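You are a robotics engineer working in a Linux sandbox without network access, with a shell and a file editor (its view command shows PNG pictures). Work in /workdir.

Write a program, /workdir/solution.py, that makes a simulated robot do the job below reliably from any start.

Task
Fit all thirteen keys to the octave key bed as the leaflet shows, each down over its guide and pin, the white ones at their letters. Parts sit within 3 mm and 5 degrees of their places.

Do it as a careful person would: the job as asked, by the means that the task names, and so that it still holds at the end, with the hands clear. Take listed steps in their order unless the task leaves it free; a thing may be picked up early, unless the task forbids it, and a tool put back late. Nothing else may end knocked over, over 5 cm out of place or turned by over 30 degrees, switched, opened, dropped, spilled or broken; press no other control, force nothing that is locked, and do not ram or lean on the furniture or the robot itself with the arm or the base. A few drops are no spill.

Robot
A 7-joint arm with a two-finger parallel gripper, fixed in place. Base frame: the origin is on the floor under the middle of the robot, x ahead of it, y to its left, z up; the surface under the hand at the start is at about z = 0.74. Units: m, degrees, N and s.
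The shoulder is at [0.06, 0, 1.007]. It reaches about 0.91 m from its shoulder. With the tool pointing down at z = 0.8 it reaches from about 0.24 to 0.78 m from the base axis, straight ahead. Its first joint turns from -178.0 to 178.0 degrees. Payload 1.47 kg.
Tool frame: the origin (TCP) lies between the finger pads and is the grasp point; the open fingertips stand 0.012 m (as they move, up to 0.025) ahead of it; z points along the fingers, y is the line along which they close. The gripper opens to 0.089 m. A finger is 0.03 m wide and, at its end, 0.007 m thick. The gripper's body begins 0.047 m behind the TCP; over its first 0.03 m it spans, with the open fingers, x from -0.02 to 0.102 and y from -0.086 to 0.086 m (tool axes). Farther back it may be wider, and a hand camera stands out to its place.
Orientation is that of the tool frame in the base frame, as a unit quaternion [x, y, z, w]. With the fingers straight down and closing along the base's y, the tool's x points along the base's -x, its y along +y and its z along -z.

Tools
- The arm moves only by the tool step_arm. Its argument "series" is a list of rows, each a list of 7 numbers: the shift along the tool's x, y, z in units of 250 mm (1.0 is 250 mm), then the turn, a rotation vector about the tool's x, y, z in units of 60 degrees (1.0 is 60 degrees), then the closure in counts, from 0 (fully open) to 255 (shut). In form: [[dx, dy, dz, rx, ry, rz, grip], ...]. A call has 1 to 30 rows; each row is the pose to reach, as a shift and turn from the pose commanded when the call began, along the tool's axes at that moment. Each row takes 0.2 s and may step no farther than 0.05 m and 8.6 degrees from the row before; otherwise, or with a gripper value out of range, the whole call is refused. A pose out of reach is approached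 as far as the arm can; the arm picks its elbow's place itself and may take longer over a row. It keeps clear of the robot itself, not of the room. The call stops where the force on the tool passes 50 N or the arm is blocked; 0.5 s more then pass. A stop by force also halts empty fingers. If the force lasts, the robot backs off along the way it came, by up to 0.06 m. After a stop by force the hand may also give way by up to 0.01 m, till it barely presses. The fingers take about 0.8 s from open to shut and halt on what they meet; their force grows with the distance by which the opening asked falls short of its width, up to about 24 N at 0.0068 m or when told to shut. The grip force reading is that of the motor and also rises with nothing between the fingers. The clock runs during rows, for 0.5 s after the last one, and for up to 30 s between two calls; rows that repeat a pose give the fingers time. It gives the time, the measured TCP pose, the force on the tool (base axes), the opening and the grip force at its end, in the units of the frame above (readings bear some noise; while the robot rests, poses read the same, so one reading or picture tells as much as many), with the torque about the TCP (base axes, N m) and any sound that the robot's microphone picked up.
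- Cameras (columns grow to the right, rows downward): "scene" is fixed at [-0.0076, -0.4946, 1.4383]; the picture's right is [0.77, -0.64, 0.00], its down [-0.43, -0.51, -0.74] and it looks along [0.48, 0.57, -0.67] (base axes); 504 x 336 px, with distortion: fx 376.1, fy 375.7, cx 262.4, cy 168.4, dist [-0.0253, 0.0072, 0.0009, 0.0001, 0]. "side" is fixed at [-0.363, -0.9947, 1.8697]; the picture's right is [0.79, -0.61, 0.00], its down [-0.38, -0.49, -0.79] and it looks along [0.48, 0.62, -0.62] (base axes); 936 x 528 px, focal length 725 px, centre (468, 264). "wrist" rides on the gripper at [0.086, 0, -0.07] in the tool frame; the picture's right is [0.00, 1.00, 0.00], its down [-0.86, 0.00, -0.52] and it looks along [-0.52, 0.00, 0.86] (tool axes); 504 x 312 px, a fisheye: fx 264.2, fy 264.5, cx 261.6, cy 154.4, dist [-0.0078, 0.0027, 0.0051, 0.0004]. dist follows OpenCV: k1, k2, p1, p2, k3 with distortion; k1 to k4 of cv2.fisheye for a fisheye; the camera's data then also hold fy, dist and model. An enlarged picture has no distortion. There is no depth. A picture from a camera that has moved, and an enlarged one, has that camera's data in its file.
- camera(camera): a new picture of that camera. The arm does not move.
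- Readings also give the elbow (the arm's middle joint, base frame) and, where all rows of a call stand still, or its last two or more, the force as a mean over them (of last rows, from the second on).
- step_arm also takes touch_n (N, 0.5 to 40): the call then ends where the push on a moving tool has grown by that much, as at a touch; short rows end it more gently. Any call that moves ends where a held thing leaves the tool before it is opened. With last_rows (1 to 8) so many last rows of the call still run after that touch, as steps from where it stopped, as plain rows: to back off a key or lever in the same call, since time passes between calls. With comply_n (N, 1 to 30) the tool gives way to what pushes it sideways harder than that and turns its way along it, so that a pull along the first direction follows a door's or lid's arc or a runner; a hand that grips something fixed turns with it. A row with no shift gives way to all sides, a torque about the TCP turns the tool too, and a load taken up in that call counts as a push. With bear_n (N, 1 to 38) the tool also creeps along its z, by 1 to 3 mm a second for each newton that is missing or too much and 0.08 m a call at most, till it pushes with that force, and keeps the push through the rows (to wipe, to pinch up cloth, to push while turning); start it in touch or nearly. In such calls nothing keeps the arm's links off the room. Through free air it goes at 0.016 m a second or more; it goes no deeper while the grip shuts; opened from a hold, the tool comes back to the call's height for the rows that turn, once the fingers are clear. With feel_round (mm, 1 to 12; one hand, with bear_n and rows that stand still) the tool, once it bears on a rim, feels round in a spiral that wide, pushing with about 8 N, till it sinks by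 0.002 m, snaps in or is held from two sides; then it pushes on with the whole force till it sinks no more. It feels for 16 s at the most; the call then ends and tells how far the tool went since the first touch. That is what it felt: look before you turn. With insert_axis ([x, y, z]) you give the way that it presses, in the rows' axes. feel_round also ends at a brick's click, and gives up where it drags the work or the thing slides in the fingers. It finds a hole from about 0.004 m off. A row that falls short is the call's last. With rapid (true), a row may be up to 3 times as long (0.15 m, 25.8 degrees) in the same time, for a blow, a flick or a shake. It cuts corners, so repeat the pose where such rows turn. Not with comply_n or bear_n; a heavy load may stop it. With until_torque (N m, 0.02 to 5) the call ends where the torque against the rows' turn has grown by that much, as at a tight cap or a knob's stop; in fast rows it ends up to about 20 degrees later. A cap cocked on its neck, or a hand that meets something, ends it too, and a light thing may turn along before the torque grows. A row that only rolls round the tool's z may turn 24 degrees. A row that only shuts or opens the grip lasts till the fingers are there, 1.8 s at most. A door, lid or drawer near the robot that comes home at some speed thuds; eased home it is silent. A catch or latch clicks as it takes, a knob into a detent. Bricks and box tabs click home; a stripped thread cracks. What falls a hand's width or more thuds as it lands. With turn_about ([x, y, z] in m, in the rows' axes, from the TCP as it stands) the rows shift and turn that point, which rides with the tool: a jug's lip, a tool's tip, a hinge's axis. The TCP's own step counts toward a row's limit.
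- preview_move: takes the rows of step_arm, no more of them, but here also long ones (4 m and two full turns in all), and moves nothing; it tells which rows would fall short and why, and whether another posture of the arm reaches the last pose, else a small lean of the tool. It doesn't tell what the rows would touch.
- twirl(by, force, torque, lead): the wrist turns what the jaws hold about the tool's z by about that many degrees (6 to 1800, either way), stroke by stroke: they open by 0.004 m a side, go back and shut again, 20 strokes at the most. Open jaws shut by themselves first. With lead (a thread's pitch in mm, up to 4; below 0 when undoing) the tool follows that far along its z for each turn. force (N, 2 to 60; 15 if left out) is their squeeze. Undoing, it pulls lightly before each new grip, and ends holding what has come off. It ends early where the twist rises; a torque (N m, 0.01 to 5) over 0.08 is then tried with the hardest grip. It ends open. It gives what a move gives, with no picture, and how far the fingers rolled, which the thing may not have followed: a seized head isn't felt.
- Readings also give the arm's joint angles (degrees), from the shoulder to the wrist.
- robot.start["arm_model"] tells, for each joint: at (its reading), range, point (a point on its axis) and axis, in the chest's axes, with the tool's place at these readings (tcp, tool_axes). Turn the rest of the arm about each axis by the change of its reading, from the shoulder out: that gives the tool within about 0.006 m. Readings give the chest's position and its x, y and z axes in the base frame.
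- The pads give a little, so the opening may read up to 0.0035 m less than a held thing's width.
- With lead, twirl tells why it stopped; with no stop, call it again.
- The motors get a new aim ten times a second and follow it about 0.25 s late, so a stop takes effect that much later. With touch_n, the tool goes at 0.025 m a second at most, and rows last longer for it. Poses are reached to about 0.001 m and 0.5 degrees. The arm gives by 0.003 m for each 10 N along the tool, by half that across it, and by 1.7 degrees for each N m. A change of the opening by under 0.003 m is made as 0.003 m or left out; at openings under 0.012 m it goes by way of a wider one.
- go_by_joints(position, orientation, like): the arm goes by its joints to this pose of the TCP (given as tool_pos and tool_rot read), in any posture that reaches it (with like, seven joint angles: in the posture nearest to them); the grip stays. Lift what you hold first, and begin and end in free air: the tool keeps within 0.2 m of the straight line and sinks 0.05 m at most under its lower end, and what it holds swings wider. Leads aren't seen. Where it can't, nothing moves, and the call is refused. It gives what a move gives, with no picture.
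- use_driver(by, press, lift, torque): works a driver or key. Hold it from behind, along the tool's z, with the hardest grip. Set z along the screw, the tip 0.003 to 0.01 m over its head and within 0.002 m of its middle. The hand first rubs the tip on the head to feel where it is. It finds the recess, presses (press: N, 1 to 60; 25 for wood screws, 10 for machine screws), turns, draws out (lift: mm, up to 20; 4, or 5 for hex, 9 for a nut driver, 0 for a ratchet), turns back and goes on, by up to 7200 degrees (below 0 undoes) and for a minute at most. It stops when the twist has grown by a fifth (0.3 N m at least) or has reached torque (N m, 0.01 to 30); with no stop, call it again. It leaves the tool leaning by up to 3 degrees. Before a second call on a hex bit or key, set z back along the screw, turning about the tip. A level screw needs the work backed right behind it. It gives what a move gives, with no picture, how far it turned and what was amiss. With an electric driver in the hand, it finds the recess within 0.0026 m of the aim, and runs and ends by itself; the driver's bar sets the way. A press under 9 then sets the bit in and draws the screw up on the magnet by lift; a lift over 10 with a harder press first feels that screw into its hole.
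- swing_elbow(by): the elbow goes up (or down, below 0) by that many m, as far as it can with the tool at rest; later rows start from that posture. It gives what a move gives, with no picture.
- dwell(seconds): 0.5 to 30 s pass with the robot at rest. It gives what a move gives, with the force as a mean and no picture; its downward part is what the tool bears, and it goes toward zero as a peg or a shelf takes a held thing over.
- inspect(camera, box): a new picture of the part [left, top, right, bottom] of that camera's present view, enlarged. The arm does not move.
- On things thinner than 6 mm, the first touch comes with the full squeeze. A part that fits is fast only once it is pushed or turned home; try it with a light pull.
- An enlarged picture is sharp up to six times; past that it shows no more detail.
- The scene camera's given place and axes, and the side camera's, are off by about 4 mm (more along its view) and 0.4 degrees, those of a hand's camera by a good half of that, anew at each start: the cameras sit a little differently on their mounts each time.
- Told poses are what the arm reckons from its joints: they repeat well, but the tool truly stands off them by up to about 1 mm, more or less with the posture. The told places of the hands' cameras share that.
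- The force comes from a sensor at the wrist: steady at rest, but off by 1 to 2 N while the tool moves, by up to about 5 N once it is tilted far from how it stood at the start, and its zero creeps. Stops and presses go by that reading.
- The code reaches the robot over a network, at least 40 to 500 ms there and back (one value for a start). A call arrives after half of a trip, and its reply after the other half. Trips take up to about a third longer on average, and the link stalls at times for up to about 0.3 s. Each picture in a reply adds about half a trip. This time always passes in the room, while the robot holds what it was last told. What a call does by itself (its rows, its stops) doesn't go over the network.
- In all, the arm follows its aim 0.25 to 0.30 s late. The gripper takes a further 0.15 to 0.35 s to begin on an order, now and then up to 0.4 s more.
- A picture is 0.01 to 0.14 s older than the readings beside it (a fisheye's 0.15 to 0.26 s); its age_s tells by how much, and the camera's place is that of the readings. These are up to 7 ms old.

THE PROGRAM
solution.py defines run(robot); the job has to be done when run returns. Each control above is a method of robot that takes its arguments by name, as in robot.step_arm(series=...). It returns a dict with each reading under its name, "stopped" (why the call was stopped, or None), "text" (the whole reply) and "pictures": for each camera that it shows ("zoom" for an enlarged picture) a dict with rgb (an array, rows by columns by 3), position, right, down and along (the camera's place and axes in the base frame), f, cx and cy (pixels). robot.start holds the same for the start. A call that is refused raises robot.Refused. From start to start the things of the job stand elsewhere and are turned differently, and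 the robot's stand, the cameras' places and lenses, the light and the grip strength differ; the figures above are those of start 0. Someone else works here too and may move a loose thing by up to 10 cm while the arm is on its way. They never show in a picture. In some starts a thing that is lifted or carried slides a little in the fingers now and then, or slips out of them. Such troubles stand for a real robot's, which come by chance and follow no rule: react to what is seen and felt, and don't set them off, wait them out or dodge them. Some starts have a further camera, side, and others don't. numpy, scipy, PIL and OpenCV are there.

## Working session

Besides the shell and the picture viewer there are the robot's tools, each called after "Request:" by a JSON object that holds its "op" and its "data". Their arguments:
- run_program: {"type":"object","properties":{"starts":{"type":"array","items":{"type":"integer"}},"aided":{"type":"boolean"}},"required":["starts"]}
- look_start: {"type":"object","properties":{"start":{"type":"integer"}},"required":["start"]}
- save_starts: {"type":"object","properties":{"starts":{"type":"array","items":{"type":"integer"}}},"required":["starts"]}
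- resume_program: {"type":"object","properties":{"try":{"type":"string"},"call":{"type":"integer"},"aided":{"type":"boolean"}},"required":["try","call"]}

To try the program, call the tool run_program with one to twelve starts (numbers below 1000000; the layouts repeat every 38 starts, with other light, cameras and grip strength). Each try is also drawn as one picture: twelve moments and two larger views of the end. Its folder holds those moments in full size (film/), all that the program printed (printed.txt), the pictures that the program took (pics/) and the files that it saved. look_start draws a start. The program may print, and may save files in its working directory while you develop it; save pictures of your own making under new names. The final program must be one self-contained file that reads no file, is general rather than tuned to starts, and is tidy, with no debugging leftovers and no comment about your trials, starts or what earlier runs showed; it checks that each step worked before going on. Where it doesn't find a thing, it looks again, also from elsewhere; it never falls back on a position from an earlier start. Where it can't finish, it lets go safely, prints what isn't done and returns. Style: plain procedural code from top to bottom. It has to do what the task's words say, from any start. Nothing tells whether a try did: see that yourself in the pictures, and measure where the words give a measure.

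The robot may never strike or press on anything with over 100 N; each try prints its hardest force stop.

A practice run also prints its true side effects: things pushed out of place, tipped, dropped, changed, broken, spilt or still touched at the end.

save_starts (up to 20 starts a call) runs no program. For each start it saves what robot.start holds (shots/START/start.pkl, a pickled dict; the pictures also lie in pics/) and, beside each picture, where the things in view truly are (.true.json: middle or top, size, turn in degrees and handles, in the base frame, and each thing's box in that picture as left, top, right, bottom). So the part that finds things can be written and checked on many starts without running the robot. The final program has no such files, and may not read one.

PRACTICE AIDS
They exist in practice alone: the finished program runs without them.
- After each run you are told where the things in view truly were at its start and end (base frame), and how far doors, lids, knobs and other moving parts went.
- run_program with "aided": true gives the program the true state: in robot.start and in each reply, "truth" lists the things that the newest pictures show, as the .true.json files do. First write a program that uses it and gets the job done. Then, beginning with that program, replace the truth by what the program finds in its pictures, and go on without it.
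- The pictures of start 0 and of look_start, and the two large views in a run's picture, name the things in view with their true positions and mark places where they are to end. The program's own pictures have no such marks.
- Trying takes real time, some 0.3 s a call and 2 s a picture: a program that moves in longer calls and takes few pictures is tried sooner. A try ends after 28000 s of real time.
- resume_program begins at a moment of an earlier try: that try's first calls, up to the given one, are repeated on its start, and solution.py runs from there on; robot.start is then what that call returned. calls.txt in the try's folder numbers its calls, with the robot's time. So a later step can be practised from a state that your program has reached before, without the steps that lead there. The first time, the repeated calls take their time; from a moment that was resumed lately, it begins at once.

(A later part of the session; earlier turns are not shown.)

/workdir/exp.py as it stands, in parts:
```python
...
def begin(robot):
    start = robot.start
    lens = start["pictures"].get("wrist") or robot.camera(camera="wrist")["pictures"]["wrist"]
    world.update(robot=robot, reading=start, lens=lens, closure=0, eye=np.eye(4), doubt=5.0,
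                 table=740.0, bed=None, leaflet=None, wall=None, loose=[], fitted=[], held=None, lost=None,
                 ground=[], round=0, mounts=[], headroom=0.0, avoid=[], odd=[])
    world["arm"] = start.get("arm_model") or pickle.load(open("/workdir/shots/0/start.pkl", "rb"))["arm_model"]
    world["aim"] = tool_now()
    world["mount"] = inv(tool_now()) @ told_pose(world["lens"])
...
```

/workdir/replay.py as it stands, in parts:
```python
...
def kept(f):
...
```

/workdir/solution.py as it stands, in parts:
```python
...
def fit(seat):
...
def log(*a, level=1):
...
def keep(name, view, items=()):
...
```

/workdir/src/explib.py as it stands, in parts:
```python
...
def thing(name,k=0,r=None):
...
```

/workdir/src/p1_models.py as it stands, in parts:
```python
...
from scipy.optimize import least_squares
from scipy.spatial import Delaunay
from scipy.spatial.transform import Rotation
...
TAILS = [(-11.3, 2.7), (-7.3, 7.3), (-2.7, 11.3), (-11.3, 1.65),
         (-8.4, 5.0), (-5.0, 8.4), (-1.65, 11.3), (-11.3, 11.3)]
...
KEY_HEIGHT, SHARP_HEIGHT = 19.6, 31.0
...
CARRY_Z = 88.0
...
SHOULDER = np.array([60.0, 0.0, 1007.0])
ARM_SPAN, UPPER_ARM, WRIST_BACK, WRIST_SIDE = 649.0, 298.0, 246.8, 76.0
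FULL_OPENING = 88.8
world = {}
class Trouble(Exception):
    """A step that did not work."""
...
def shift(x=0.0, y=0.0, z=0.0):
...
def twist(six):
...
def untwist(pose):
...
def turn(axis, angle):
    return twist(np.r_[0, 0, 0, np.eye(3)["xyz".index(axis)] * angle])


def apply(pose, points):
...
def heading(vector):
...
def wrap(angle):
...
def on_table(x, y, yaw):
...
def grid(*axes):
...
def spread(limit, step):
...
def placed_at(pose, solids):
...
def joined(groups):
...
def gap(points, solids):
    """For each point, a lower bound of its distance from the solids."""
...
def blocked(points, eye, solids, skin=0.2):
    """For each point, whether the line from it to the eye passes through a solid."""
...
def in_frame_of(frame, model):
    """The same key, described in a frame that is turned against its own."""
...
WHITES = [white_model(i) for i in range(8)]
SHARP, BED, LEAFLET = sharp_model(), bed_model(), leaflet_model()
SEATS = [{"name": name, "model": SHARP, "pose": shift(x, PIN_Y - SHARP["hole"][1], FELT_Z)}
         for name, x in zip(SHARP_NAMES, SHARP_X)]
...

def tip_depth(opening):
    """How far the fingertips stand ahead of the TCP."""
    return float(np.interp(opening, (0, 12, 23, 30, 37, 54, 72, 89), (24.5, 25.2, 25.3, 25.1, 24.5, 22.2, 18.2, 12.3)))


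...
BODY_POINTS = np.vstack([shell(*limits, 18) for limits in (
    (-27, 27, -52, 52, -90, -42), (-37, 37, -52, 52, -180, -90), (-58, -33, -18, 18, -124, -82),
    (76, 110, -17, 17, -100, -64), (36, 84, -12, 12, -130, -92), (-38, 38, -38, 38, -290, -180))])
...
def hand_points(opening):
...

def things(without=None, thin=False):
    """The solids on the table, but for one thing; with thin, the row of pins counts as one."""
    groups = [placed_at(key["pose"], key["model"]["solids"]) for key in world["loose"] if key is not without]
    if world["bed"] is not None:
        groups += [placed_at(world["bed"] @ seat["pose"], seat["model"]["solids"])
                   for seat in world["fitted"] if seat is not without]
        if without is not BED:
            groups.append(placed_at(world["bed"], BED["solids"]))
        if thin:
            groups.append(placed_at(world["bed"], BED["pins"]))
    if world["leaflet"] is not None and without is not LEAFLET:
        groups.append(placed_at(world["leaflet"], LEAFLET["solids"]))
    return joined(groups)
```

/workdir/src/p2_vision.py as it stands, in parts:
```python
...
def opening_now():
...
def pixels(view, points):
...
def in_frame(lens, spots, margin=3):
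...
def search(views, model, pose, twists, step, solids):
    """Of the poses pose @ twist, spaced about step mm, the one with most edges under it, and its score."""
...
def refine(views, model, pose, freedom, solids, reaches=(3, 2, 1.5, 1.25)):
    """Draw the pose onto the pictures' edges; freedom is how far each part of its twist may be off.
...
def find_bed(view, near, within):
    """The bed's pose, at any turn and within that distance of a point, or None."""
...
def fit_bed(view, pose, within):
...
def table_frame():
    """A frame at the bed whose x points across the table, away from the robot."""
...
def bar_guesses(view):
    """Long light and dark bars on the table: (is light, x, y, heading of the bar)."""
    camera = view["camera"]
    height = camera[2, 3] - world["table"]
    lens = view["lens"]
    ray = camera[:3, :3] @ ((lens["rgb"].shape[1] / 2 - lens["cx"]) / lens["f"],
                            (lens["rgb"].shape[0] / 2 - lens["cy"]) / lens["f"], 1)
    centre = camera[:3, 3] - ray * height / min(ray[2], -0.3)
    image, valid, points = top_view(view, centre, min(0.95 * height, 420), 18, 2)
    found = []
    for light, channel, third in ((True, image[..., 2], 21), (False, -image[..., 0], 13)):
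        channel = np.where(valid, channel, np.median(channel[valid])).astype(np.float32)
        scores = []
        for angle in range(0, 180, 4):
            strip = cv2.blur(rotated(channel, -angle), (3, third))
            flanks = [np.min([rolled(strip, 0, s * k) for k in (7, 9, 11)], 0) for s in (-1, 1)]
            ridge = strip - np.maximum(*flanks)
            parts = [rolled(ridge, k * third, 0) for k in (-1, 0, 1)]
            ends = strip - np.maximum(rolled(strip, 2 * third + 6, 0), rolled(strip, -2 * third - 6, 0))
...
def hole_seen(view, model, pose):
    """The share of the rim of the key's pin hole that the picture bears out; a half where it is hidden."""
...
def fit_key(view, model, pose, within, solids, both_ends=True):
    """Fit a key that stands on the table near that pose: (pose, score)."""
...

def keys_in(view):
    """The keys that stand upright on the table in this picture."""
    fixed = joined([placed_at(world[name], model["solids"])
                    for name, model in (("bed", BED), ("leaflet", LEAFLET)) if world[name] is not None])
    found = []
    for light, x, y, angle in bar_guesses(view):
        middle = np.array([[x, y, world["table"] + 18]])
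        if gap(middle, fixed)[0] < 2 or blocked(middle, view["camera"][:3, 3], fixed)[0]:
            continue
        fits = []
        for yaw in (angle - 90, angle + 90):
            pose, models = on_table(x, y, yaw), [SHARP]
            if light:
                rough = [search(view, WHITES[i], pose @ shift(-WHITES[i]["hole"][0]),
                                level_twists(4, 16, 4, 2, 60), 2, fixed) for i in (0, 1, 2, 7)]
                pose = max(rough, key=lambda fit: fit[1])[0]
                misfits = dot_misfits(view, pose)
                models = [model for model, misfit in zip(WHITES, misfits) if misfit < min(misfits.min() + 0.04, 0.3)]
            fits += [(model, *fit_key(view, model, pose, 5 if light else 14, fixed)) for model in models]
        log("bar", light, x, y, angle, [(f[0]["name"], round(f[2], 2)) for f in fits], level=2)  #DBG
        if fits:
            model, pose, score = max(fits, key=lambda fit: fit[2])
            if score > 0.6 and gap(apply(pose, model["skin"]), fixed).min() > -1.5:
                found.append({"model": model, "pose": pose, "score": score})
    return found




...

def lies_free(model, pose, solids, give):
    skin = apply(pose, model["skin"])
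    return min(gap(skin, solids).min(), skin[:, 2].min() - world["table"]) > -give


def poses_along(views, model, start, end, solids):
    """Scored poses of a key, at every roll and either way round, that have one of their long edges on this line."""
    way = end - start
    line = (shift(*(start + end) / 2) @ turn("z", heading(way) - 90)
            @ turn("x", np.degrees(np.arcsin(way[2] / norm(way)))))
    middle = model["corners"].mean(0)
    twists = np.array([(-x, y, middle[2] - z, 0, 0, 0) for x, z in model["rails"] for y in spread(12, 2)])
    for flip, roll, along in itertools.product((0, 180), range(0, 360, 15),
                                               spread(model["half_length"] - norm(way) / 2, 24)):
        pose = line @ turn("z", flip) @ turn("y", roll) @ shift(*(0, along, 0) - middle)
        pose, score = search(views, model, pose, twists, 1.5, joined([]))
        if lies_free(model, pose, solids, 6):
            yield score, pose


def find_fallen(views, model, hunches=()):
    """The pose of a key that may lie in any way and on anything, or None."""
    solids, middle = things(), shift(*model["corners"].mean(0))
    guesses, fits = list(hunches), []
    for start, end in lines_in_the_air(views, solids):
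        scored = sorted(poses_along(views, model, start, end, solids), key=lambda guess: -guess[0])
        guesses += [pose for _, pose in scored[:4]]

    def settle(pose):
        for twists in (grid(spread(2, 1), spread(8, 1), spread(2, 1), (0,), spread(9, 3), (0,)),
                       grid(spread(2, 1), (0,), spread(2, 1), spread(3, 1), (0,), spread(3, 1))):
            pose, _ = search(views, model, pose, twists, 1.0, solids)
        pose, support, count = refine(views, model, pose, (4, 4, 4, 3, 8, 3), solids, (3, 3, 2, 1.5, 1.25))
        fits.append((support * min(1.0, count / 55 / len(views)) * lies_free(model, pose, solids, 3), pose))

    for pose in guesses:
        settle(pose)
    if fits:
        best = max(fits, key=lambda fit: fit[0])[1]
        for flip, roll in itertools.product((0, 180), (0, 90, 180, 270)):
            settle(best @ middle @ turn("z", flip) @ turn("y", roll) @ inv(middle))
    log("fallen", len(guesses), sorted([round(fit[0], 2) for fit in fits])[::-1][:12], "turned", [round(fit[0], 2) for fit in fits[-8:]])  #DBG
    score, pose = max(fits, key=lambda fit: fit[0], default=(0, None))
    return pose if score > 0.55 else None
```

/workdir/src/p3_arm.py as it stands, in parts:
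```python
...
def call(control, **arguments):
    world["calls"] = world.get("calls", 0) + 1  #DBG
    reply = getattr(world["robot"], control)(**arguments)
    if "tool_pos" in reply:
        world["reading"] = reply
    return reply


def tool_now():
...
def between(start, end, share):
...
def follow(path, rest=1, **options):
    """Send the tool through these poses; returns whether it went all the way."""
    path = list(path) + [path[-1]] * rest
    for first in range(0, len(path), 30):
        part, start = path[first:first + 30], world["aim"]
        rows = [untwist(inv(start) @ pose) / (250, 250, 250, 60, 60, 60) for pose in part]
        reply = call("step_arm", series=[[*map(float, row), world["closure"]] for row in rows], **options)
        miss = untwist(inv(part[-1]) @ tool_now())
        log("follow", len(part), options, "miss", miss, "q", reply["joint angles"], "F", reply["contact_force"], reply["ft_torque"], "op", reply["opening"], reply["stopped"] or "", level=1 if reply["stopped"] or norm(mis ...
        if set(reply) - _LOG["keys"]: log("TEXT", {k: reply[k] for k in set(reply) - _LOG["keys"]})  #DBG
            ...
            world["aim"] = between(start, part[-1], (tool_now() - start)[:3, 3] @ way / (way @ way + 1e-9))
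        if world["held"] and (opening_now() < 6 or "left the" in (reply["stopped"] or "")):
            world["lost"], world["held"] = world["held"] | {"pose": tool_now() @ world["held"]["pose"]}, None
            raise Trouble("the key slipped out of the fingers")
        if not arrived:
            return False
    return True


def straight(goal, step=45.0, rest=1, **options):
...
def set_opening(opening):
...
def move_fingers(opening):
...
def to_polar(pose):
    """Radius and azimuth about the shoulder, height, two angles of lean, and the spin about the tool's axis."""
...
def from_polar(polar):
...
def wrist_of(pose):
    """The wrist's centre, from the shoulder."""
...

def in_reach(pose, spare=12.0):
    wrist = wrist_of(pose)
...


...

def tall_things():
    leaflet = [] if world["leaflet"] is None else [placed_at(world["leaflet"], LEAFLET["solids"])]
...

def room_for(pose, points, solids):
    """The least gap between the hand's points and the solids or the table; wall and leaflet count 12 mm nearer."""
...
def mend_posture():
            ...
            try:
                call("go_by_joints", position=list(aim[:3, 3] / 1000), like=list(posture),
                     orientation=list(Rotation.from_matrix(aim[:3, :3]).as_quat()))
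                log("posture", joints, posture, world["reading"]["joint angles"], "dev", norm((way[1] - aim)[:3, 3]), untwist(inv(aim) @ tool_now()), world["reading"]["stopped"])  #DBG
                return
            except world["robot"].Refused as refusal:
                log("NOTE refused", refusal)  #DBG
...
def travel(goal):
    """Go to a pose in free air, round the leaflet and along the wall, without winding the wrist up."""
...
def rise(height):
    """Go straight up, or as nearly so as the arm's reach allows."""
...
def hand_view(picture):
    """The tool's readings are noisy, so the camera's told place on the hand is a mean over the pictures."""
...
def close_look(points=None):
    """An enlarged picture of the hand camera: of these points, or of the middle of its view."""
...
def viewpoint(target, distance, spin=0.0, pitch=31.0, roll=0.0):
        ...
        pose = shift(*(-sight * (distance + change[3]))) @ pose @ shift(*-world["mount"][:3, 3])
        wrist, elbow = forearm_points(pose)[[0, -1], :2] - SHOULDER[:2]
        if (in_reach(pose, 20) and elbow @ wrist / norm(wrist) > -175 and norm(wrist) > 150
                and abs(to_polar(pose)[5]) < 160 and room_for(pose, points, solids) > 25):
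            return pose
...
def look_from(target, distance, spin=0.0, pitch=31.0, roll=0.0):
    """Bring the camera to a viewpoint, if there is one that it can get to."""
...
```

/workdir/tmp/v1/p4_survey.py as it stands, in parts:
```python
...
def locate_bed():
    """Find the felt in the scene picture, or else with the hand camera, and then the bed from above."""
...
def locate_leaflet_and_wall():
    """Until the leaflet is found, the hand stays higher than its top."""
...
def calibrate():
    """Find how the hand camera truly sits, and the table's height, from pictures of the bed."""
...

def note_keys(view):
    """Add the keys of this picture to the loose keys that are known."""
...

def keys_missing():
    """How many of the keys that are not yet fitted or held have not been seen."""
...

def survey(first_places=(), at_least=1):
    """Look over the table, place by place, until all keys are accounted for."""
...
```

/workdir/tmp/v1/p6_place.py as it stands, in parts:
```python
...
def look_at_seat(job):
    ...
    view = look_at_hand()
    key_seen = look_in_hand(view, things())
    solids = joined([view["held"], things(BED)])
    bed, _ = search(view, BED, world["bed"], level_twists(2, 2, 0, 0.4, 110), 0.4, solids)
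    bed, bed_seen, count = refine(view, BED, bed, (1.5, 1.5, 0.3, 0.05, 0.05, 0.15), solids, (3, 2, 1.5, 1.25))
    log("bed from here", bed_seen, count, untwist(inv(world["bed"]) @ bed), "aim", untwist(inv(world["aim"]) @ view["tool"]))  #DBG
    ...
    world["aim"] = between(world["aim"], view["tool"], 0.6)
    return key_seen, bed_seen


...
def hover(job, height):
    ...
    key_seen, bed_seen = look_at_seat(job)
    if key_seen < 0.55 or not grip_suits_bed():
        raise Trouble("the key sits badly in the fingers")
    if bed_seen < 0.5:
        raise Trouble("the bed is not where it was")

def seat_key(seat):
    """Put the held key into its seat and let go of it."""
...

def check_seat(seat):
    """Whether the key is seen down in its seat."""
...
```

```bash
cd /workdir; python3 - <<'E'
s=open('src/p1_models.py').read()
s=s.replace('''    return twist(np.r_[0, 0, 0, np.eye(3)["xyz".index(axis)] * angle])
''','''    first, second = {"x": (1, 2), "y": (2, 0), "z": (0, 1)}[axis]
    pose = np.eye(4)
    pose[first, first] = pose[second, second] = np.cos(np.radians(angle))
    pose[second, first] = np.sin(np.radians(angle))
    pose[first, second] = -pose[second, first]
    return pose
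''')
s=s.replace('''def tip_depth''','''UPRIGHT, ON_END = 0, 1
RESTS = [np.eye(4), turn("x", 90), turn("y", -90), turn("y", 180), turn("y", 90)]


def resting(model, rest):
    """A key's pose on a level plane through the origin: upright, on its head end, or with another face up."""
    return shift(z=-apply(RESTS[rest], model["corners"])[:, 2].min()) @ RESTS[rest]


def is_upright(pose):
    return pose[2, 2] > 0.997 and abs(pose[2, 3] - world["table"]) < 4


def tip_depth''')
s=s.replace('''def things(without=None, thin=False):''','''def on_known_table(points, margin=0.0):
    """Whether the points lie among the places where things have been seen on the table."""
    ground = np.array(world["ground"] + list(apply(world["bed"], BED["corners"])[:, :2]))
    sides = ConvexHull(ground).equations
    return (points[:, :2] @ sides[:, :2].T + sides[:, 2]).max(1) < margin


def things(without=None, thin=False):''')
s=s.replace("import Delaunay","import ConvexHull")
open('src/p1_models.py','w').write(s)

s=open('src/p3_arm.py').read()
a=s.index('def in_reach'); b=s.index('def tall_things')
s=s[:a]+'''def elbow_of(wrist):
    span = norm(wrist)
    along = min((span ** 2 + UPPER_ARM ** 2 - (ARM_SPAN - UPPER_ARM) ** 2) / (2 * span), UPPER_ARM)
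    up = (0, 0, span ** 2) - wrist * wrist[2]
    return wrist * along / span + up / norm(up) * np.sqrt(max(UPPER_ARM ** 2 - along ** 2, 0))


def in_reach(pose, spare=12.0):
    """Whether the arm gets there, with the hand well bent against the forearm so that the wrist need not flip."""
    wrist = wrist_of(pose)
    if not (115 < norm(wrist) < ARM_SPAN - spare and norm(wrist[:2]) > 90 and norm((pose[:3, 3] - SHOULDER)[:2]) > 150):
        return False
    outward = wrist[:2] / norm(wrist[:2])
    forearm, hand = (heading((way[:2] @ outward, way[2])) for way in (wrist - elbow_of(wrist), pose[:3, 2]))
    return forearm - hand > 20 + 0.65 * spare


def forearm_points(pose):
    wrist = wrist_of(pose)
    return SHOULDER + np.linspace(wrist, elbow_of(wrist), 8)


'''+s[b:]
s=s.replace('''    reply = getattr(world["robot"], control)(**arguments)
''','''    try:
        reply = getattr(world["robot"], control)(**arguments)
    except world["robot"].Refused as refusal:
        raise Trouble(f"{control} was refused: {refusal}") from refusal
''')
s=s.replace('''            try:
                call("go_by_joints", position=list(aim[:3, 3] / 1000), like=list(posture),
                     orientation=list(Rotation.from_matrix(aim[:3, :3]).as_quat()))
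''','''            try:
                call("go_by_joints", position=(aim[:3, 3] / 1000).tolist(), like=posture.tolist(),
                     orientation=Rotation.from_matrix(aim[:3, :3]).as_quat().tolist())
''')
s=s.replace('''            except world["robot"].Refused as refusal:''','''            except Trouble as refusal:''')
s=s.replace('''        if world["held"] and (opening_now() < 6 or "left the" in (reply["stopped"] or "")):
            world["lost"], world["held"] = world["held"] | {"pose": tool_now() @ world["held"]["pose"]}, None
''','''        if world["held"] and (opening_now() < 6 or "left the" in (reply["stopped"] or "")):
            back = (start - tool_now())[:3, 3]
            place = shift(*back * min(0.5, 40 / (norm(back) + 1))) @ tool_now() @ world["held"]["pose"]
            world["lost"], world["held"] = {"model": world["held"]["model"], "pose": place, "fell": True}, None
''')
s=s.replace('''        wrist, elbow = forearm_points(pose)[[0, -1], :2] - SHOULDER[:2]
        if (in_reach(pose, 20) and elbow @ wrist / norm(wrist) > -175 and norm(wrist) > 150
                and abs''','''        if (in_reach(pose, 20) and norm(wrist_of(pose)) > 220 and norm(wrist_of(pose)[:2]) > 150
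                and abs''')
open('src/p3_arm.py','w').write(s)

s=open('src/p2_vision.py').read()
s=s.replace('''        pose, support, count = refine(views, model, pose, (4, 4, 4, 3, 8, 3), solids, (3, 3, 2, 1.5, 1.25))
        fits.append((support * min(1.0, count / 55 / len(views)) * lies_free(model, pose, solids, 3), pose))
''','''        pose, _, _ = refine(views, model, pose, (4, 4, 4, 3, 8, 3), solids, (6, 5, 4, 3))
        each = [refine(view, model, pose, (0.7, 0.7, 0.7, 0.2, 0.2, 0.2), solids)[1:] for view in views]
        support = sum(share * count for share, count in each) / max(sum(count for _, count in each), 55 * len(views))
        fits.append((support * lies_free(model, pose, solids, 4), pose))
''')
s=s.replace('''    """The pose of a key that may lie in any way and on anything, or None."""''','''    """The best fit of a key that may lie in any way and on anything: (score, pose)."""''')
s=s.replace('''    score, pose = max(fits, key=lambda fit: fit[0], default=(0, None))
    return pose if score > 0.55 else None
''','''    return max(fits, key=lambda fit: fit[0], default=(0.0, None))
''')
s=s.replace('''    """The keys that stand upright on the table in this picture."""''','''    """The keys that stand upright on the table in this picture, and the bars that are no such keys."""''')
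s=s.replace('''    found = []
    for light, x, y, angle in bar_guesses(view):''','''    found, odd = [], []
    for light, x, y, angle in bar_guesses(view):''')
s=s.replace('''        if fits:
            model, pose, score = max(fits, key=lambda fit: fit[2])
            if score > 0.6 and gap(apply(pose, model["skin"]), fixed).min() > -1.5:
                found.append({"model": model, "pose": pose, "score": score})
    return found
''','''        model, pose, score = max(fits, key=lambda fit: fit[2], default=(None, None, 0))
        if score > 0.6 and lies_free(model, pose, fixed, 1.5):
            found.append({"model": model, "pose": pose, "score": score})
        else:
            odd.append((light, middle[0]))
    return found, odd
''')
lf=s[s.index('def lies_free'):s.index('def poses_along')]
s=s.replace(lf,'').replace('def keys_in(',lf+'def keys_in(')
open('src/p2_vision.py','w').write(s)

s=open('src/p4_survey.py').read()
a=s.index('def note_keys'); b=s.index('def keys_missing')
s=s[:a]+'''def refind_bed():
    """Find the bed anew, after it was not where it had been."""
    pose = find_bed(close_look(), world["bed"][:3, 3], 120) if look_from(world["bed"][:3, 3], 440) else None
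    if pose is None:
        raise Trouble("the key bed was not found")
    world["bed"] = pose
    if look_from(pose[:3, 3], 290):
        world["bed"] = fit_bed(close_look(), pose, 6)[0]
    world["bed_lost"] = False


def forget(key):
    world["loose"] = [other for other in world["loose"] if other is not key]


def is_gone(view, key):
    """Whether the picture shows all of the key's place, and no key there."""
    corners, solids = apply(key["pose"], key["model"]["corners"]), things(key)
    if not in_frame(view["lens"], pixels(view, corners)).all() or blocked(
            corners, view["camera"][:3, 3], joined([view["hand"], view["held"]])).any():
        return False
    _, support, count = refine(view, key["model"], key["pose"], (2, 2, 2, 1, 1, 1), solids, (5, 3, 2, 1.5, 1.25))
    log("gone?", key["model"]["name"], support, count, level=2 if support > 0.6 else 1)  #DBG
    return count > 60 and support < 0.4


def overlap(key, other):
    return gap(apply(key["pose"], key["model"]["skin"] * (0.5, 1, 0.7) + (0, 0, 2)),
               placed_at(other["pose"], other["model"]["solids"])).min() < -0.5 or norm(
        (key["pose"] - other["pose"])[:3, 3]) < 8


def note_keys(view):
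    """Bring the list of loose keys up to date with this picture."""
    world["loose"] = [key for key in world["loose"] if not is_gone(view, key)]
    taken = [thing["model"] for thing in world["fitted"] + [world["held"]] if thing]
    found, odd = keys_in(view)
    found = [key for key in found if key["model"] is SHARP or not any(key["model"] is model for model in taken)]
    keep("keys", view, [(key["model"], key["pose"], joined([])) for key in found])  #DBG
    for key in found:
        rivals = [old for old in world["loose"] if overlap(key, old) or old["model"] is key["model"] is not SHARP]
        if not any(overlap(key, old) and (old["round"] == world["round"] or not is_upright(old["pose"]))
                   and old["score"] > key["score"] for old in rivals):
            for old in rivals:
                forget(old)
            world["loose"].append(key | {"round": world["round"]})
    world["ground"] += [key["pose"][:2, 3] for key in found if key["model"] is not SHARP]
    world["odd"] += odd
    log("keys", [(k["model"]["name"], round(k["score"], 2), *np.round(k["pose"][:2, 3]).astype(int).tolist(), round(heading(k["pose"][:, 0]))) for k in found])  #DBG


'''+s[b:]
a=s.index('def survey')
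s=s[:a]+'''def look_over(place):
    set_opening(FULL_OPENING)
    if look_from(place, 400, wrap(heading(table_frame()[:, 0]) - heading(place - SHOULDER))):
        note_keys(close_look())


def survey(at_least=0):
    """Look over the table, place by place, until all keys are accounted for."""
    world["round"], world["odd"] = world["round"] + 1, []
    places = [(-130, -230), (140, -240), (140, 240), (-130, 230), (-190, 0), (270, 300), (270, -300),
              (0, -330), (0, 330), (110, 0), (-270, -180), (-270, 180)]
    for count, place in enumerate(apply(table_frame(), np.c_[places, np.zeros(len(places))])):
        if (count < at_least or keys_missing()) and norm((place - SHOULDER)[:2]) > 170:
            look_over(place)


def seat_at(model, pose):
    """The next seat to be filled, if this key sits in it."""
    seat = next((seat for seat in SEATS if not is_fitted(seat)), None)
    if seat and seat["model"] is model:
        off = apply(inv(world["bed"] @ seat["pose"]) @ pose, model["corners"]) - model["corners"]
        if abs(off[:, :2]).max() < 3 and off[:, 2].max() < 9:
            return seat
    return None


def is_fitted(seat):
    return any(seat is other for other in world["fitted"])


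def look_round(model, place):
    """Look at a place from several sides for a key that lies there in any way; returns whether it was found."""
    set_opening(FULL_OPENING)
    hunches = [world["bed"] @ seat["pose"] for seat in SEATS if seat["model"] is model and not is_fitted(seat)][:1]
    for last in (False, True):
        place = np.r_[place[:2], world["table"] + 20]
        views = [close_look() for pitch, roll in ((45, 0), (25, 28), (0, 0), (25, -28))
                 if look_from(place, 330, 0, pitch, roll)]
        score, pose = find_fallen(views, model, hunches)
        for view in views: keep("fallen", view, [(model, pose, things())] if pose is not None else [])  #DBG
        log("NOTE look round", model["name"], len(views), score, pose is not None and untwist(pose))  #DBG
        if score < (0.55 if last else 0.4):
            return False
        if last or (score > 0.7 and norm((pose[:3, 3] - place)[:2]) < 70):
            break
        place, hunches = pose[:3, 3], hunches + [pose]
    low = apply(pose, model["corners"])[:, 2].min() - world["table"]
    if abs(low) < 4 and pose[2, 2] > 0.995:
        pose = on_table(*pose[:2, 3], heading(pose[:, 0]))
    if seat_at(model, pose):
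        world["fitted"].append(seat_at(model, pose))
    else:
        world["loose"].append({"model": model, "pose": pose, "score": 1.0, "round": world["round"]})
    return True


def look_for(lost):
    """Find a key that is not where it was: first nearby, then all over the table."""
    model, place = lost["model"], np.r_[lost["pose"][:2, 3], world["table"]]
    world["round"] += 1
    if not lost.get("fell"):
        look_over(place)
        if not keys_missing():
            return
    if look_round(model, place):
        return
    survey()
    odd = [spot for light, spot in world["odd"] if light == (model is not SHARP)
           and on_known_table(spot[None], 120)[0] and gap(spot[None], things())[0] > 12]
    seen = [place]
    for spot in sorted(odd + [world["bed"][:3, 3]], key=lambda spot: norm(spot - place)):
        if keys_missing() and len(seen) < 6 and min(norm(spot - other) for other in seen) > 60:
            look_round(model, spot)
            seen.append(spot)
'''
open('src/p4_survey.py','w').write(s)
E
cat > src/p5_pick.py <<'E'
# ---------------------------------------------------------------- picking a key up

def grip_pose(model, along, depth, face=0, flip=0, pitch=0, lean=0):
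    """The tool's pose in the key's frame, and the key's width between the fingers.

    The hand comes from above the key, or from the face that is turned so far from its top; the fingertips
    reach that deep past the face. Without a flip, the camera is on the side of the tail.
    """
    left, right = (-5.75, 5.75) if model is SHARP else (-11.3, 11.3) if along < -15 else TAILS[model["white"]]
    height = SHARP_HEIGHT if model is SHARP else KEY_HEIGHT
    width, thickness = (height, right - left) if face % 180 else (right - left, height)
    pose = (shift((left + right) / 2, along, height / 2) @ turn("y", face) @ shift(z=thickness / 2 - depth)
            @ turn("z", 90 + flip) @ turn("x", 180) @ turn("y", pitch) @ turn("x", lean) @ shift(z=-tip_depth(width)))
    return pose, width


def next_grip(model, rest):
    """How a key that rests in this way is best taken: for its seat, to lay it upright, or to stand it on end."""
    if rest == UPRIGHT:
        return grip_pose(model, *((-18, 18) if model is SHARP else (-48, 8)))[0]
    return grip_pose(model, 15, 8 if rest == ON_END else -2, 90 * (rest - 1), 180, 40)[0]


@functools.lru_cache(maxsize=None)
def grips(sharp):
    """The ways to take a key, the best first: (cost, how it can then be set down, the arguments of grip_pose)."""
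    ways = []
    for face in (0, 90, 180, 270):
        places = ({-18: 0, -27: 1, -8: 1, 3: 3, 15: 12, -36: 12} if sharp else
                  {-48: 0, -54: 1, -60: 2, -36: 12, -8: 12, 15: 13, 38: 16, 58: 20})
        if face:
            places = {3: 0, 15: 1, -12: 2, -30: 6} if sharp else {-8: 0, 15: 1, 38: 4, -48: 6, 58: 10}
        depths = (18, 12, 6) if sharp and face % 180 == 0 else (8, 3, -2)
        for along, depth, flip, pitch, lean in itertools.product(places, depths, (0, 180), range(-50, 51, 10), range(-28, 29, 7)):
            bite = depth + 15 * abs(np.sin(np.radians(pitch)))
            rest = UPRIGHT if not face else ON_END if (pitch if flip else -pitch) >= 40 else 1 + face // 90
            cost = (places[along] + 10 * (flip > 0) + (pitch != 0) * 8 + abs(pitch) / 3 + (lean != 0) * 10
                    + abs(lean) * 1.2 + 1.2 * (depths[0] - depth) + 60 * min(rest, 2))
            if bite > 5.5:
                ways.append((cost, rest, along, depth, face, flip, pitch, lean))
    return sorted(ways)


def can_rest(model, grip, width, rest):
    """Whether a key that is gripped so can be set down in that way, with the hand above the table."""
    tool = resting(model, rest) @ grip
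    return tool[2, 2] < -0.57 and apply(tool, hand_points(width))[:, 2].min() > 0.5


def spin_is_fine(pose):
    """A stretched arm cannot make up with its elbow for the wrist's dead angle."""
    return abs(to_polar(pose)[5]) < 166 or (norm(wrist_of(pose)) < 590 and pose[2, 2] < -0.95)


def plan_grip(key, limit=999, without=None):
    """The best grip that is in reach and has room: (cost, tool pose in the key's frame, width, opening), or None."""
    solids, model, best = things(without or key, thin=True), key["model"], None
    for cost, rest, *way in grips(model is SHARP):
        if cost >= (best[0] if best else limit):
            break
        grip, width = grip_pose(model, *way)
        pose, lean = key["pose"] @ grip, abs(way[-1])
        tips = apply(pose, grid((-15, 15), (-width / 2 - 5, width / 2 + 5), (tip_depth(width) - 1,)))
        if pose[2, 2] > -0.57 or gap(tips, solids).min() < 0.5 or tips[:, 2].min() < world["table"] + 1:
            continue
        if not (in_reach(pose) and in_reach(shift(z=60) @ pose, 6) and spin_is_fine(pose)
                and can_rest(model, grip_pose(model, *way[:-1])[0], width, rest)
                and gap(apply(grip, BODY_POINTS), model["solids"]).min() > 6):
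            continue
        for slack, penalty in ((5.0, 0), (3.5, 1), (2.2, 6)):
            opening = width / np.cos(np.radians(lean)) + 2 * slack + lean / 7
            points = hand_points(opening)
            if (not best or cost + penalty < best[0]) and all(
                    room_for(shift(z=height) @ pose, points, solids) > slack / 2.5 for height in (0, 12, 30, 60)):
                best = cost + penalty, grip, width, opening
    return best


def clear_height(key, pose):
    """How far over a grip pose the fingers are well above the key."""
    top = apply(key["pose"], key["model"]["corners"])[:, 2].max()
    return max(42.0, top + 16 - apply(pose, hand_points(30))[:, 2].min())


def pose_over(pose, height, points):
    """A free pose that far over a grip pose, drawn in as much as reach and room demand."""
    solids = things(thin=True)
    for pull in sorted(range(-60, 130, 6), key=abs):
        over = from_polar(to_polar(pose) + (-pull, 0, height, 0, 0, 0))
        if in_reach(over, 8) and room_for(over, points, solids) > 3:
            return over
    raise Trouble("no room over the key")


def lose(key, reason):
    forget(key)
    world["lost"] = key
    raise Trouble(reason)


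def confirm(key):
    """Look at the key from where the hand is; returns whether it still lies, and points, as was thought."""
    model, solids = key["model"], things(key)
    view = close_look(apply(key["pose"], model["corners"] * (2.5, 1.2, 1)))
    if is_upright(key["pose"]):
        fits = [fit_key(view, model, key["pose"] @ turn("z", way), 18, solids, False)
                for way in ((0, 180) if model is SHARP else (0,))]
        fits = [(pose, score, hole_seen(view, model, pose)) for pose, score in fits]
        pose, score, hole = max(fits, key=lambda fit: fit[1] + 0.5 * fit[2])
        log("confirm", model["name"], [np.round(fit[1:], 2) for fit in fits], untwist(inv(key["pose"]) @ pose))  #DBG
        found = score > 0.55 and score + 0.5 * hole > 0.88
    else:
        pose, _ = search(view, model, key["pose"], grid(*[spread(3, 1)] * 3, (0,), (0,), (0,)), 1.0, solids)
        pose, score, _ = refine(view, model, pose, (1.5, 1.5, 1.5, 0.7, 0.7, 0.7), solids, (5, 4, 3, 2, 1.5, 1.25))
        log("confirm fallen", model["name"], score, untwist(inv(key["pose"]) @ pose))  #DBG
        sight = pose[:3, 3] - view["camera"][:3, 3]
        pose = shift(*sight * np.clip((key["pose"][2, 3] - pose[2, 3]) / sight[2], -0.03, 0.03)) @ pose
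        found = score > 0.45
    keep("confirm", view, [(model, pose, solids)])  #DBG
    if not found:
        lose(key, "the key is not where it was")
    turned = norm(untwist(inv(key["pose"]) @ pose)[3:])
    key["pose"] = pose
    return turned < 20


def take(key):
    """Grip a loose key and lift it."""
    for _ in range(3):
        plan = plan_grip(key)
        if not plan:
            raise Trouble("no way to grip the key")
        _, grip, width, opening = plan
        log("grip", key["model"]["name"], plan[0], untwist(grip), opening)  #DBG
        set_opening(opening)
        pose = key["pose"] @ grip
        travel(pose_over(pose, max(85.0, clear_height(key, pose)), hand_points(opening)))
        if confirm(key):
            break
    else:
        lose(key | {"fell": True}, "the key was not seen for sure")
    _, grip, width, opening = plan_grip(key, plan[0] + 15) or plan
    pose = key["pose"] @ grip
    set_opening(opening)
    travel(pose_over(pose, clear_height(key, pose), hand_points(opening)))
    if not straight(shift(z=clear_height(key, pose) - 8) @ pose, rest=0) or not straight(pose, 14, touch_n=3):
        log("touch on the way down", untwist(inv(pose) @ tool_now()))  #DBG
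        if norm((tool_now() - pose)[:3, 3]) > 3.5:
            rise(70)
            lose(key, "the fingers met something on the way to the key")
        straight(shift(z=0.8) @ tool_now())
    move_fingers(0)
    log("gripped", opening_now(), width, world["reading"]["gripper_force"], untwist(inv(pose) @ tool_now()))  #DBG
    aslant = 1 - abs(grip[:3, 1]).max()
    if not -2.0 < opening_now() - width < 1.6 + 22 * np.sqrt(aslant):
        move_fingers(opening)
        rise(70)
        lose(key, "the fingers did not close on the key")
    forget(key)
    in_hand = inv(between(world["aim"], tool_now(), 0.6)) @ key["pose"]
    world["held"] = {"model": key["model"], "pose": between_pads(in_hand, grip, width)}
    rise(CARRY_Z)


def pad_frame(in_hand):
    """The key's frame, turned about its length so that x runs from pad to pad and z towards the hand."""
    frames = [turn("y", face) for face in (0, 90, 180, 270)]
    return max(frames, key=lambda frame: abs((in_hand @ frame)[1, 0]) - 0.3 * (in_hand @ frame)[2, 2])


def between_pads(pose, grip, width):
    """A key's pose in the hand after the pads have centred it and squared it to their faces."""
    tips = apply(grip, (0, 0, tip_depth(width)))
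    across, middle = (pose @ pad_frame(pose))[:3, 0], apply(pose, tips)
    square = np.degrees(np.cross(across, (0, np.sign(across[1]), 0)))
    return shift(*middle * (1, 0, 1)) @ twist(np.r_[0, 0, 0, square]) @ shift(*-middle) @ pose


def look_in_hand(view, solids):
    """Fit the held key in this picture and note its pose in the hand; returns the fit's score.

    One picture tells little about depth, so the known depth and pitch are kept unless the key has slid.
    """
    held = world["held"]
    frame = pad_frame(held["pose"])
    model, start = in_frame_of(frame, held["model"]), view["tool"] @ held["pose"] @ frame
    firm, free, reaches = (0.5, 0.7, 0.08, 0.06, 0.2, 0.5), (0.5, 3, 2, 3, 0.2, 0.5), (5, 4, 3, 2, 1.5, 1.25)
    pose, support, count = refine(view, model, start, firm, solids, reaches)
    loose = [refine(view, model, pose, free, solids)]
    log("in hand", model["name"], support, count, untwist(inv(start) @ pose), "free", loose[0][1], untwist(inv(pose) @ loose[0][0]))  #DBG
    if support < max(0.65, loose[0][1] - 0.2) or abs(untwist(inv(start) @ pose)[1]) > 1.0:
        pivot = apply(inv(held["pose"] @ frame), (0, 0, 20))
        twists = grid(spread(0.6, 0.6), spread(9, 1), spread(5, 1), spread(2, 1), (0,), (0,))
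        for angle, drop in itertools.product((0, 4, 8, 13, *range(-4, -45, -4)), (0, 10)):
            guess = start @ shift(*pivot - (0, 0, drop)) @ turn("x", angle) @ shift(*-pivot)
            loose.append(refine(view, model, search(view, model, guess, twists, 0.9, solids)[0], free, solids, reaches))
        pose, support, _ = max(loose, key=lambda fit: fit[1] * min(1, fit[2] / 50)
                               - 0.003 * norm(untwist(inv(start) @ fit[0])))
        log("SLID", support, untwist(inv(start) @ pose))  #DBG
    if support > 0.55:
        held["pose"] = inv(view["tool"]) @ pose @ inv(frame)
        view["held"] = placed_at(pose, model["solids"])
    return support


def look_at_hand():
    return close_look(apply(tool_now(), grid((-22, 90), (-42, 42), (22,))))


def grip_suits_bed():
    """Whether the key sits in the fingers so that it can go into its seat."""
    model = world["held"]["model"]
    tips = inv(world["held"]["pose"]) @ shift(z=tip_depth(opening_now()))
    tilt = np.degrees(np.arccos(np.clip(-tips[2, 2], -1, 1)))
    along = (-32, 10) if model is SHARP else (-64, -44)
    heights = (7, 18) if model is SHARP else (9, 16)
    return tips[1, 0] > 0 and tilt < 7 and along[0] < tips[1, 3] < along[1] and heights[0] < tips[2, 3] < heights[1]


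# ---------------------------------------------------------------- setting a key down, and pushing one free

def free_spot(rest):
    """A pose on the table, among the keys' old places, for the held key to rest in and to be taken from."""
    held = world["held"]
    model, solids = held["model"], things(thin=True)
    centre, here = world["bed"][:3, 3], tool_now()[:3, 3]
    places = grid(spread(360, 20), spread(360, 20), (10,)) + centre
    places = places[on_known_table(places) & (gap(places, solids) > 22)]
    places = [place for place in places if all(norm(place - other) > 90 for other in world["avoid"])]
    places.sort(key=lambda place: norm(place - centre) + 0.3 * norm(place - here) - 2 * min(gap(place[None], solids)[0], 60))
    now, later = hand_points(opening_now() + 10), hand_points(42)
    for margin in (25, 12, 5):
        for place, angle in itertools.product(places, (0, 45, -45, 90, -90, 135, -135, 180)):
            pose = on_table(*place[:2], heading(place - SHOULDER) + angle - 90) @ resting(model, rest)
            tools = ((pose @ inv(held["pose"]), now), (pose @ next_grip(model, rest), later))
            if not all(in_reach(shift(z=height) @ tool, 20) and to_polar(tool)[0] > 280 and abs(to_polar(tool)[5]) < 145
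                       for tool, _ in tools for height in (0, CARRY_Z)):
                continue
            skin = apply(pose, model["skin"])
            if (gap(skin, joined([solids, tall_things()])).min() > margin and on_known_table(skin, 25).all()
                    and all(room_for(shift(z=6) @ tool, points, solids) > 4
                            and room_for(shift(z=80) @ tool, points, solids) > 12 for tool, points in tools)):
                return pose
    return None


def lay_down():
    """Set the held key down on a free place of the table, upright if the grip allows it, and let go of it."""
    held = world["held"]
    model = held["model"]
    for rest in range(len(RESTS)):
        spot = free_spot(rest) if can_rest(model, inv(held["pose"]), opening_now(), rest) else None
        if spot is not None:
            break
    else:
        raise Trouble("no free place to set the key down")
    log("lay down at", rest, untwist(spot))  #DBG
    travel(shift(z=CARRY_Z) @ spot @ inv(held["pose"]))
    view = look_at_hand()
    look_in_hand(view, things())
    keep("laying", view, [(model, view["tool"] @ held["pose"], joined([]))])  #DBG
    if not can_rest(model, inv(held["pose"]), opening_now(), rest):
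        raise Trouble("the key has turned in the fingers")
    straight(shift(z=CARRY_Z - 15) @ spot @ inv(held["pose"]), rest=0)
    straight(shift(z=-9) @ spot @ inv(held["pose"]), 10, touch_n=3 if rest == ON_END else 6)
    off = (tool_now() @ held["pose"] - spot)[:3, 3]
    log("laid", off)  #DBG
    if off[2] > 15:
        world["avoid"].append(spot[:3, 3])
        rise(60)
        raise Trouble("something lies where the key was to be set down")
    world["held"] = None
    move_fingers(opening_now() + 10)
    key = {"model": model, "pose": shift(*off[:2]) @ spot, "score": 1.0, "round": world["round"]}
    world["loose"].append(key)
    rise(max(70.0, clear_height(key, world["aim"])))


def plan_push(key):
    """A push along a wedged key that brings it where it can be gripped: (the tool's first pose, the way), or None."""
    model, solids, points = key["model"], things(key, thin=True), hand_points(0)
    level = on_table(*apply(key["pose"], model["corners"].mean(0))[:2], heading(key["pose"][:, 1]) - 90)
    skin = apply(key["pose"], model["skin"])
    for length, end in itertools.product(range(30, 171, 20), (-1, 1)):
        way = -end * length * level[:3, 1]
        swept = np.vstack([skin + share * way for share in np.linspace(0.2, 1, 5)])
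        if gap(swept, joined([solids, tall_things()])).min() < -1.2 or not on_known_table(swept[-len(skin):], 70).all():
            continue
        if not plan_grip(key | {"pose": shift(*way * (1 - 8 / length)) @ key["pose"]}, 45 + 120 * (not is_upright(key["pose"])), key):
            continue
        face = apply(inv(level), skin)
        face = face[face[:, 1] * end > model["half_length"] - 3]
        middle = (face.min(0) + face.max(0)) / 2
        for aside, spin in itertools.product((0, -4, 4, -8, 8), (0, 180, 90, -90)):
            back = model["half_length"] + (21 if spin % 180 else 12)
            start = (level @ shift(middle[0] + aside, end * back, min(middle[2], 12)) @ turn("z", spin)
                     @ turn("x", 180) @ shift(z=-tip_depth(0)))
            poses = [shift(*share * (way + 6 * way / length)) @ start for share in np.linspace(0, 1, 7)]
            poses += [shift(z=height) @ pose for pose in (poses[0], poses[-1]) for height in (20, 60)]
            if all(in_reach(pose) and spin_is_fine(pose) and room_for(pose, points, solids) > 1 for pose in poses):
                return start, way + 6 * way / length
    return None


def push_free(key):
    """Push a key that the fingers have no room beside along its length, with the shut fingers."""
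    plan = plan_push(key)
    if not plan:
        lose(key | {"fell": True}, "no way to grip the key")
    start, way = plan
    log("NOTE push", untwist(start), way)  #DBG
    set_opening(0)
    travel(pose_over(start, 60, hand_points(0)))
    if straight(start, 14, touch_n=3):
        straight(shift(*way) @ start, 14, touch_n=6)
        straight(shift(*-3 * way / norm(way)) @ world["aim"])
    rise(70)
    forget(key)
    world["lost"] = key | {"pose": shift(*way) @ key["pose"], "fell": not is_upright(key["pose"])}


E
python3 - <<'E'
s=open('/workdir/src/p5_pick.py').read()
s=s.replace('''def lose(key, reason):
    forget(key)
    world["lost"] = key
''','''def lose(key, reason, fell=False):
    forget(key)
    world["lost"] = key | {"fell": fell or not is_upright(key["pose"])}
''').replace('lose(key | {"fell": True}, "the key was not seen for sure")','lose(key, "the key was not seen for sure", True)').replace('lose(key | {"fell": True}, "no way to grip the key")','lose(key, "no way to grip the key", True)')
s=s.replace("90 * (rest - 1), 180, 40)","90 * (rest - 1), 180, 40)")
open('/workdir/src/p5_pick.py','w').write(s)
s=open('/workdir/src/p6_place.py').read()
s=s.replace('''    key_seen = look_in_hand(view, things())
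''','''    key_seen = look_in_hand(view, things())
    hole = hole_seen(view, job["seat"]["model"], view["tool"] @ world["held"]["pose"])
    log("hole", hole)  #DBG
''').replace("    return key_seen, bed_seen\n","    return key_seen > 0.55 and hole > 0.4, bed_seen > 0.5\n")
s=s.replace('''    if key_seen < 0.55 or not grip_suits_bed():''','''    if not key_seen or not grip_suits_bed():''').replace('''    if bed_seen < 0.5:
''','''    if not bed_seen:
        world["bed_lost"] = True
''')
a=s.index('def check_seat')
s=s[:a]+'''def lift_of(views, seat):
    """How far the key is seen to stand over its seat at its higher end, or None where it is not seen there."""
    model, pose = seat["model"], world["bed"] @ seat["pose"]
    fits = [refine(views, model, pose @ shift(z=lift), (0.8, 0.8, 3, 2, 1, 0.7), things(seat), (5, 4, 3, 2, 1.5, 1.25))
            for lift in (0, 7)]
    fitted, support, count = fits[fits[1][1] > fits[0][1] + 0.08]
    log("seated", seat["name"], [round(fit[1], 2) for fit in fits], count, untwist(inv(pose) @ fitted))  #DBG
    return apply(inv(pose) @ fitted, [model["hole"], model["pocket"]])[:, 2].max() if support > 0.55 else None


def press_down(seat):
    """Press a key that has stuck on its way down with the shut fingers."""
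    model = seat["model"]
    pose = world["bed"] @ seat["pose"] @ grip_pose(model, 0 if model is SHARP else -48, 0)[0]
    log("NOTE press", seat["name"])  #DBG
    set_opening(0)
    travel(shift(z=40) @ pose)
    straight(shift(z=-2) @ pose, 8, touch_n=8)
    rise(55)


def unseat(seat):
    world["fitted"] = [other for other in world["fitted"] if other is not seat]
    world["lost"] = {"model": seat["model"], "pose": world["bed"] @ seat["pose"], "fell": True}
    raise Trouble(f"the key {seat['name']} is not down in its seat")


def check_seat(seat):
    """See that the key under the hand is down in its seat."""
    model = seat["model"]
    for pressed in (False, True):
        view = close_look(apply(world["bed"] @ seat["pose"], model["corners"] * (2.5, 1.15, 1)))
        keep("seated", view, [(model, world["bed"] @ seat["pose"], things(seat))])  #DBG
        lift = lift_of(view, seat)
        if lift is not None and lift < 3 + pressed:
            return
        if lift is None or pressed:
            unseat(seat)
        press_down(seat)


def check_all():
    """Look at the whole row from two sides, and see that every key is down in its seat."""
    set_opening(FULL_OPENING)
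    views = []
    for roll in (24, -24):
        if look_from(world["bed"][:3, 3] + (0, 0, 30), 290, 0, 20, roll):
            view = close_look(apply(world["bed"], BED["corners"]))
            bed, support = fit_bed(view, world["bed"], 5)
            log("bed at the end", support, untwist(inv(world["bed"]) @ bed))  #DBG
            if support < 0.5:
                world["bed_lost"] = True
                raise Trouble("the bed is not where it was")
            view["camera"] = world["bed"] @ inv(bed) @ view["camera"]
            keep("final", view, [(seat["model"], world["bed"] @ seat["pose"], things(seat)) for seat in SEATS])  #DBG
            views.append(view)
    for seat in SEATS:
        lift = lift_of(views, seat)
        if lift is None:
            unseat(seat)
        if lift > 2.5:
            press_down(seat)
            check_seat(seat)


'''
open('/workdir/src/p6_place.py','w').write(s)
E
cat > src/p7_run.py <<'E'
# ---------------------------------------------------------------- the job

def next_key(model):
    """The loose key of this kind that is easiest to take; one that has fallen over comes first."""
    keys = [key for key in world["loose"] if key["model"] is model]
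    if not keys:
        world["lost"] = {"model": model, "pose": world["bed"]}
        raise Trouble("the key was not found")
    return min(keys, key=lambda key: (plan_grip(key, 30) or (40,))[0] - 10 * key["score"] + 99 * is_upright(key["pose"]))


def next_step():
    """Do what is due next; returns whether the job is done."""
    waiting = [seat for seat in SEATS if not is_fitted(seat)]
    if world["bed_lost"]:
        refind_bed()
    elif world["held"]:
        lay_down()
    elif world["lost"]:
        lost, world["lost"] = world["lost"], None
        look_for(lost)
    elif not waiting:
        check_all()
        return True
    else:
        log("=====", waiting[0]["name"])  #DBG
        key = next_key(waiting[0]["model"])
        if not plan_grip(key):
            push_free(key)
            return False
        take(key)
        if grip_suits_bed():
            seat_key(waiting[0])
            check_seat(waiting[0])
    return False


def fit_keys():
    """Go on step by step, for as long as keys keep going in."""
    most, steps, reason = 0, 0, "the key did not come to lie so that it could be fitted"
    while steps < 30:
        try:
            if next_step():
                return
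        except Trouble as trouble:
            log("TROUBLE", trouble)  #DBG
            reason, steps = trouble, steps + 1
        most, steps = max(most, len(world["fitted"])), 0 if len(world["fitted"]) > most else steps + 1
    raise Trouble(reason)


def let_go():
    """Set down what is still held and lift the hand clear."""
    for _ in range(3):
        try:
            if world["held"]:
                lay_down()
            rise(40)
            return
        except Trouble as trouble:
            print("while letting go:", trouble)


def run(robot):
    start = robot.start
    world.update(robot=robot, reading=start, arm=start["arm_model"], lens=start["pictures"]["wrist"], closure=0,
                 eye=np.eye(4), mounts=[], doubt=5.0, table=740.0, headroom=275.0, bed=None, bed_lost=False,
                 leaflet=None, wall=None, loose=[], fitted=[], held=None, lost=None, ground=[], odd=[], avoid=[], round=0)
    world["aim"] = tool_now()
    hand_view(world["lens"])
    try:
        rise(max(0.0, 1120 - tool_now()[2, 3]))
        locate_bed()
        locate_leaflet_and_wall()
        calibrate()
        survey(at_least=4)
        fit_keys()
    except Trouble as trouble:
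        print("Stopped:", trouble)
        print("Not fitted:", ", ".join(seat["name"] for seat in SEATS if not is_fitted(seat)) or "none, but not checked")
        let_go()
E
sed -i 's/avoid=\[\], odd=\[\])/avoid=[], odd=[], bed_lost=False)/' exp.py
python3 - <<'E'
s=open('/tmp/e1.py').read()
s=s[:s.index('    place = ')]+'''    world["lost"] = {"model": WHITES[2], "pose": tool_now(), "fell": True}
    for _ in range(14):
        try:
            next_step()
        except Trouble as t:
            log("TROUBLE", t)
        if len(world["fitted"]) > 7: break
'''
open('/tmp/e1.py','w').write(s)
E
python3 exp.py /tmp/e1.py; python3 -m pyflakes solution.py 2>&1 | head; cat > /tmp/x.py <<'E'
from replay import *
import time
np.set_printoptions(precision=2,suppress=True,linewidth=200)
v,_=kept('runs/014_start4/dbg/051_confirm.pkl'); world.update(headroom=0,avoid=[],ground=[k['pose'][:2,3] for k in world['loose']])
for m in (WHITES[2],SHARP):
  for rest in range(5):
    world['loose']=[k for k in world['loose'] if k['model'] is not WHITES[2]]
    key={'model':m,'pose':on_table(505,291,26)@resting(m,rest)}
    t=time.time(); p=plan_grip(key); t=time.time()-t
    if not p: print(m['name'],rest,None); continue
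    world['held']={'model':m,'pose':between_pads(inv(p[1]),p[1],p[2])}; world['reading']['opening']=p[2]/1000
    rr=[r for r in range(5) if can_rest(m,p[1],p[2],r)]; t2=time.time(); sp=free_spot(rr[0])
    print(m['name'],rest,round(p[0]),p[2:],round(t,2),to_polar(key['pose']@p[1]),rr,sp is not None and to_polar(sp@p[1]),round(time.time()-t2,2), abs(world['held']['pose']@p[1]-np.eye(4)).max().round(3))
v,_=kept('runs/013_start2/dbg/059_keys.pkl'); world.update(held=None,ground=[k['pose'][:2,3] for k in world['loose']])
world['loose']=[k for k in world['loose'] if k['model'] is not WHITES[4]]; key={'model':WHITES[4],'pose':on_table(314,457,-44)}; world['loose'].append(key)
t=time.time(); print(plan_grip(key),time.time()-t); p=plan_push(key); print(p and (untwist(inv(key['pose'])@p[0]),p[1]),time.time()-t)
E
python3 - < /tmp/x.py
```

```text
python3.13: No module named pyflakes
E 0 0 (22.6, 32.6) 0.05 [527.85  28.01 776.69  -0.    -0.    87.99] [0] [482.68  30.88 776.69  -0.    -0.     0.  ] 0.01 0.0
E 1 33 (22.6, 32.6) 0.03 [528.15  28.77 783.06  49.94  -2.41  87.23] [0, 1] [498.94  30.88 780.78  -0.    40.    -0.  ] 0.01 0.0
E 2 91 (19.6, 29.6) 0.25 [523.09  34.21 773.76 -39.59   5.71 -98.21] [1, 2] [499.05  30.26 823.04 -34.71  35.99  43.96] 0.02 0.0
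E 3 97 (14.0, 18.4) 0.33 [528.53  34.12 770.72 -39.6    5.65 -98.12] [1, 3] [526.5   29.65 823.01  49.99   1.07 -88.77] 0.01 0.0
E 4 101 (19.6, 29.6) 0.28 [538.66  30.03 770.64 -49.88   3.51 -94.03] [1, 4] [505.73  32.39 786.16   0.78  39.99  -1.11] 0.02 0.0
sharp 0 0 (11.5, 21.5) 0.04 [529.75  31.25 777.97  -0.    -0.    84.75] [0] [512.68  30.88 777.97  -0.    -0.     0.  ] 0.01 0.0
sharp 1 21 (11.5, 21.5) 0.01 [528.64  29.71 788.38  49.9   -3.23  86.29] [0, 1] [501.47  30.1  772.08  -0.    40.    -0.  ] 0.02 0.0
sharp 2 105 (31.0, 41.0) 0.27 [516.87  33.85 772.46 -39.63   5.46 -97.85] [1, 2] [476.03  26.37 794.28  -1.63  49.97   1.87] 0.05 0.0
sharp 3 93 (11.5, 21.5) 0.28 [532.24  33.63 772.08 -39.65   5.31 -97.63] [1, 3] [448.87  28.07 794.38  50.     0.14 -89.84] 0.07 0.0
sharp 4 105 (31.0, 41.0) 0.34 [547.59  33.4  772.46 -39.67   5.15 -97.4 ] [1, 4] [476.03  30.1  794.28   1.63  49.97  -1.87] 0.05 0.0
None 0.8812730312347412
(array([ -9.7 ,  96.  ,  34.3 , 127.28, 127.28,   0.  ]), array([-38.9 , -40.28,  -0.  ])) 1.0164055824279785
```

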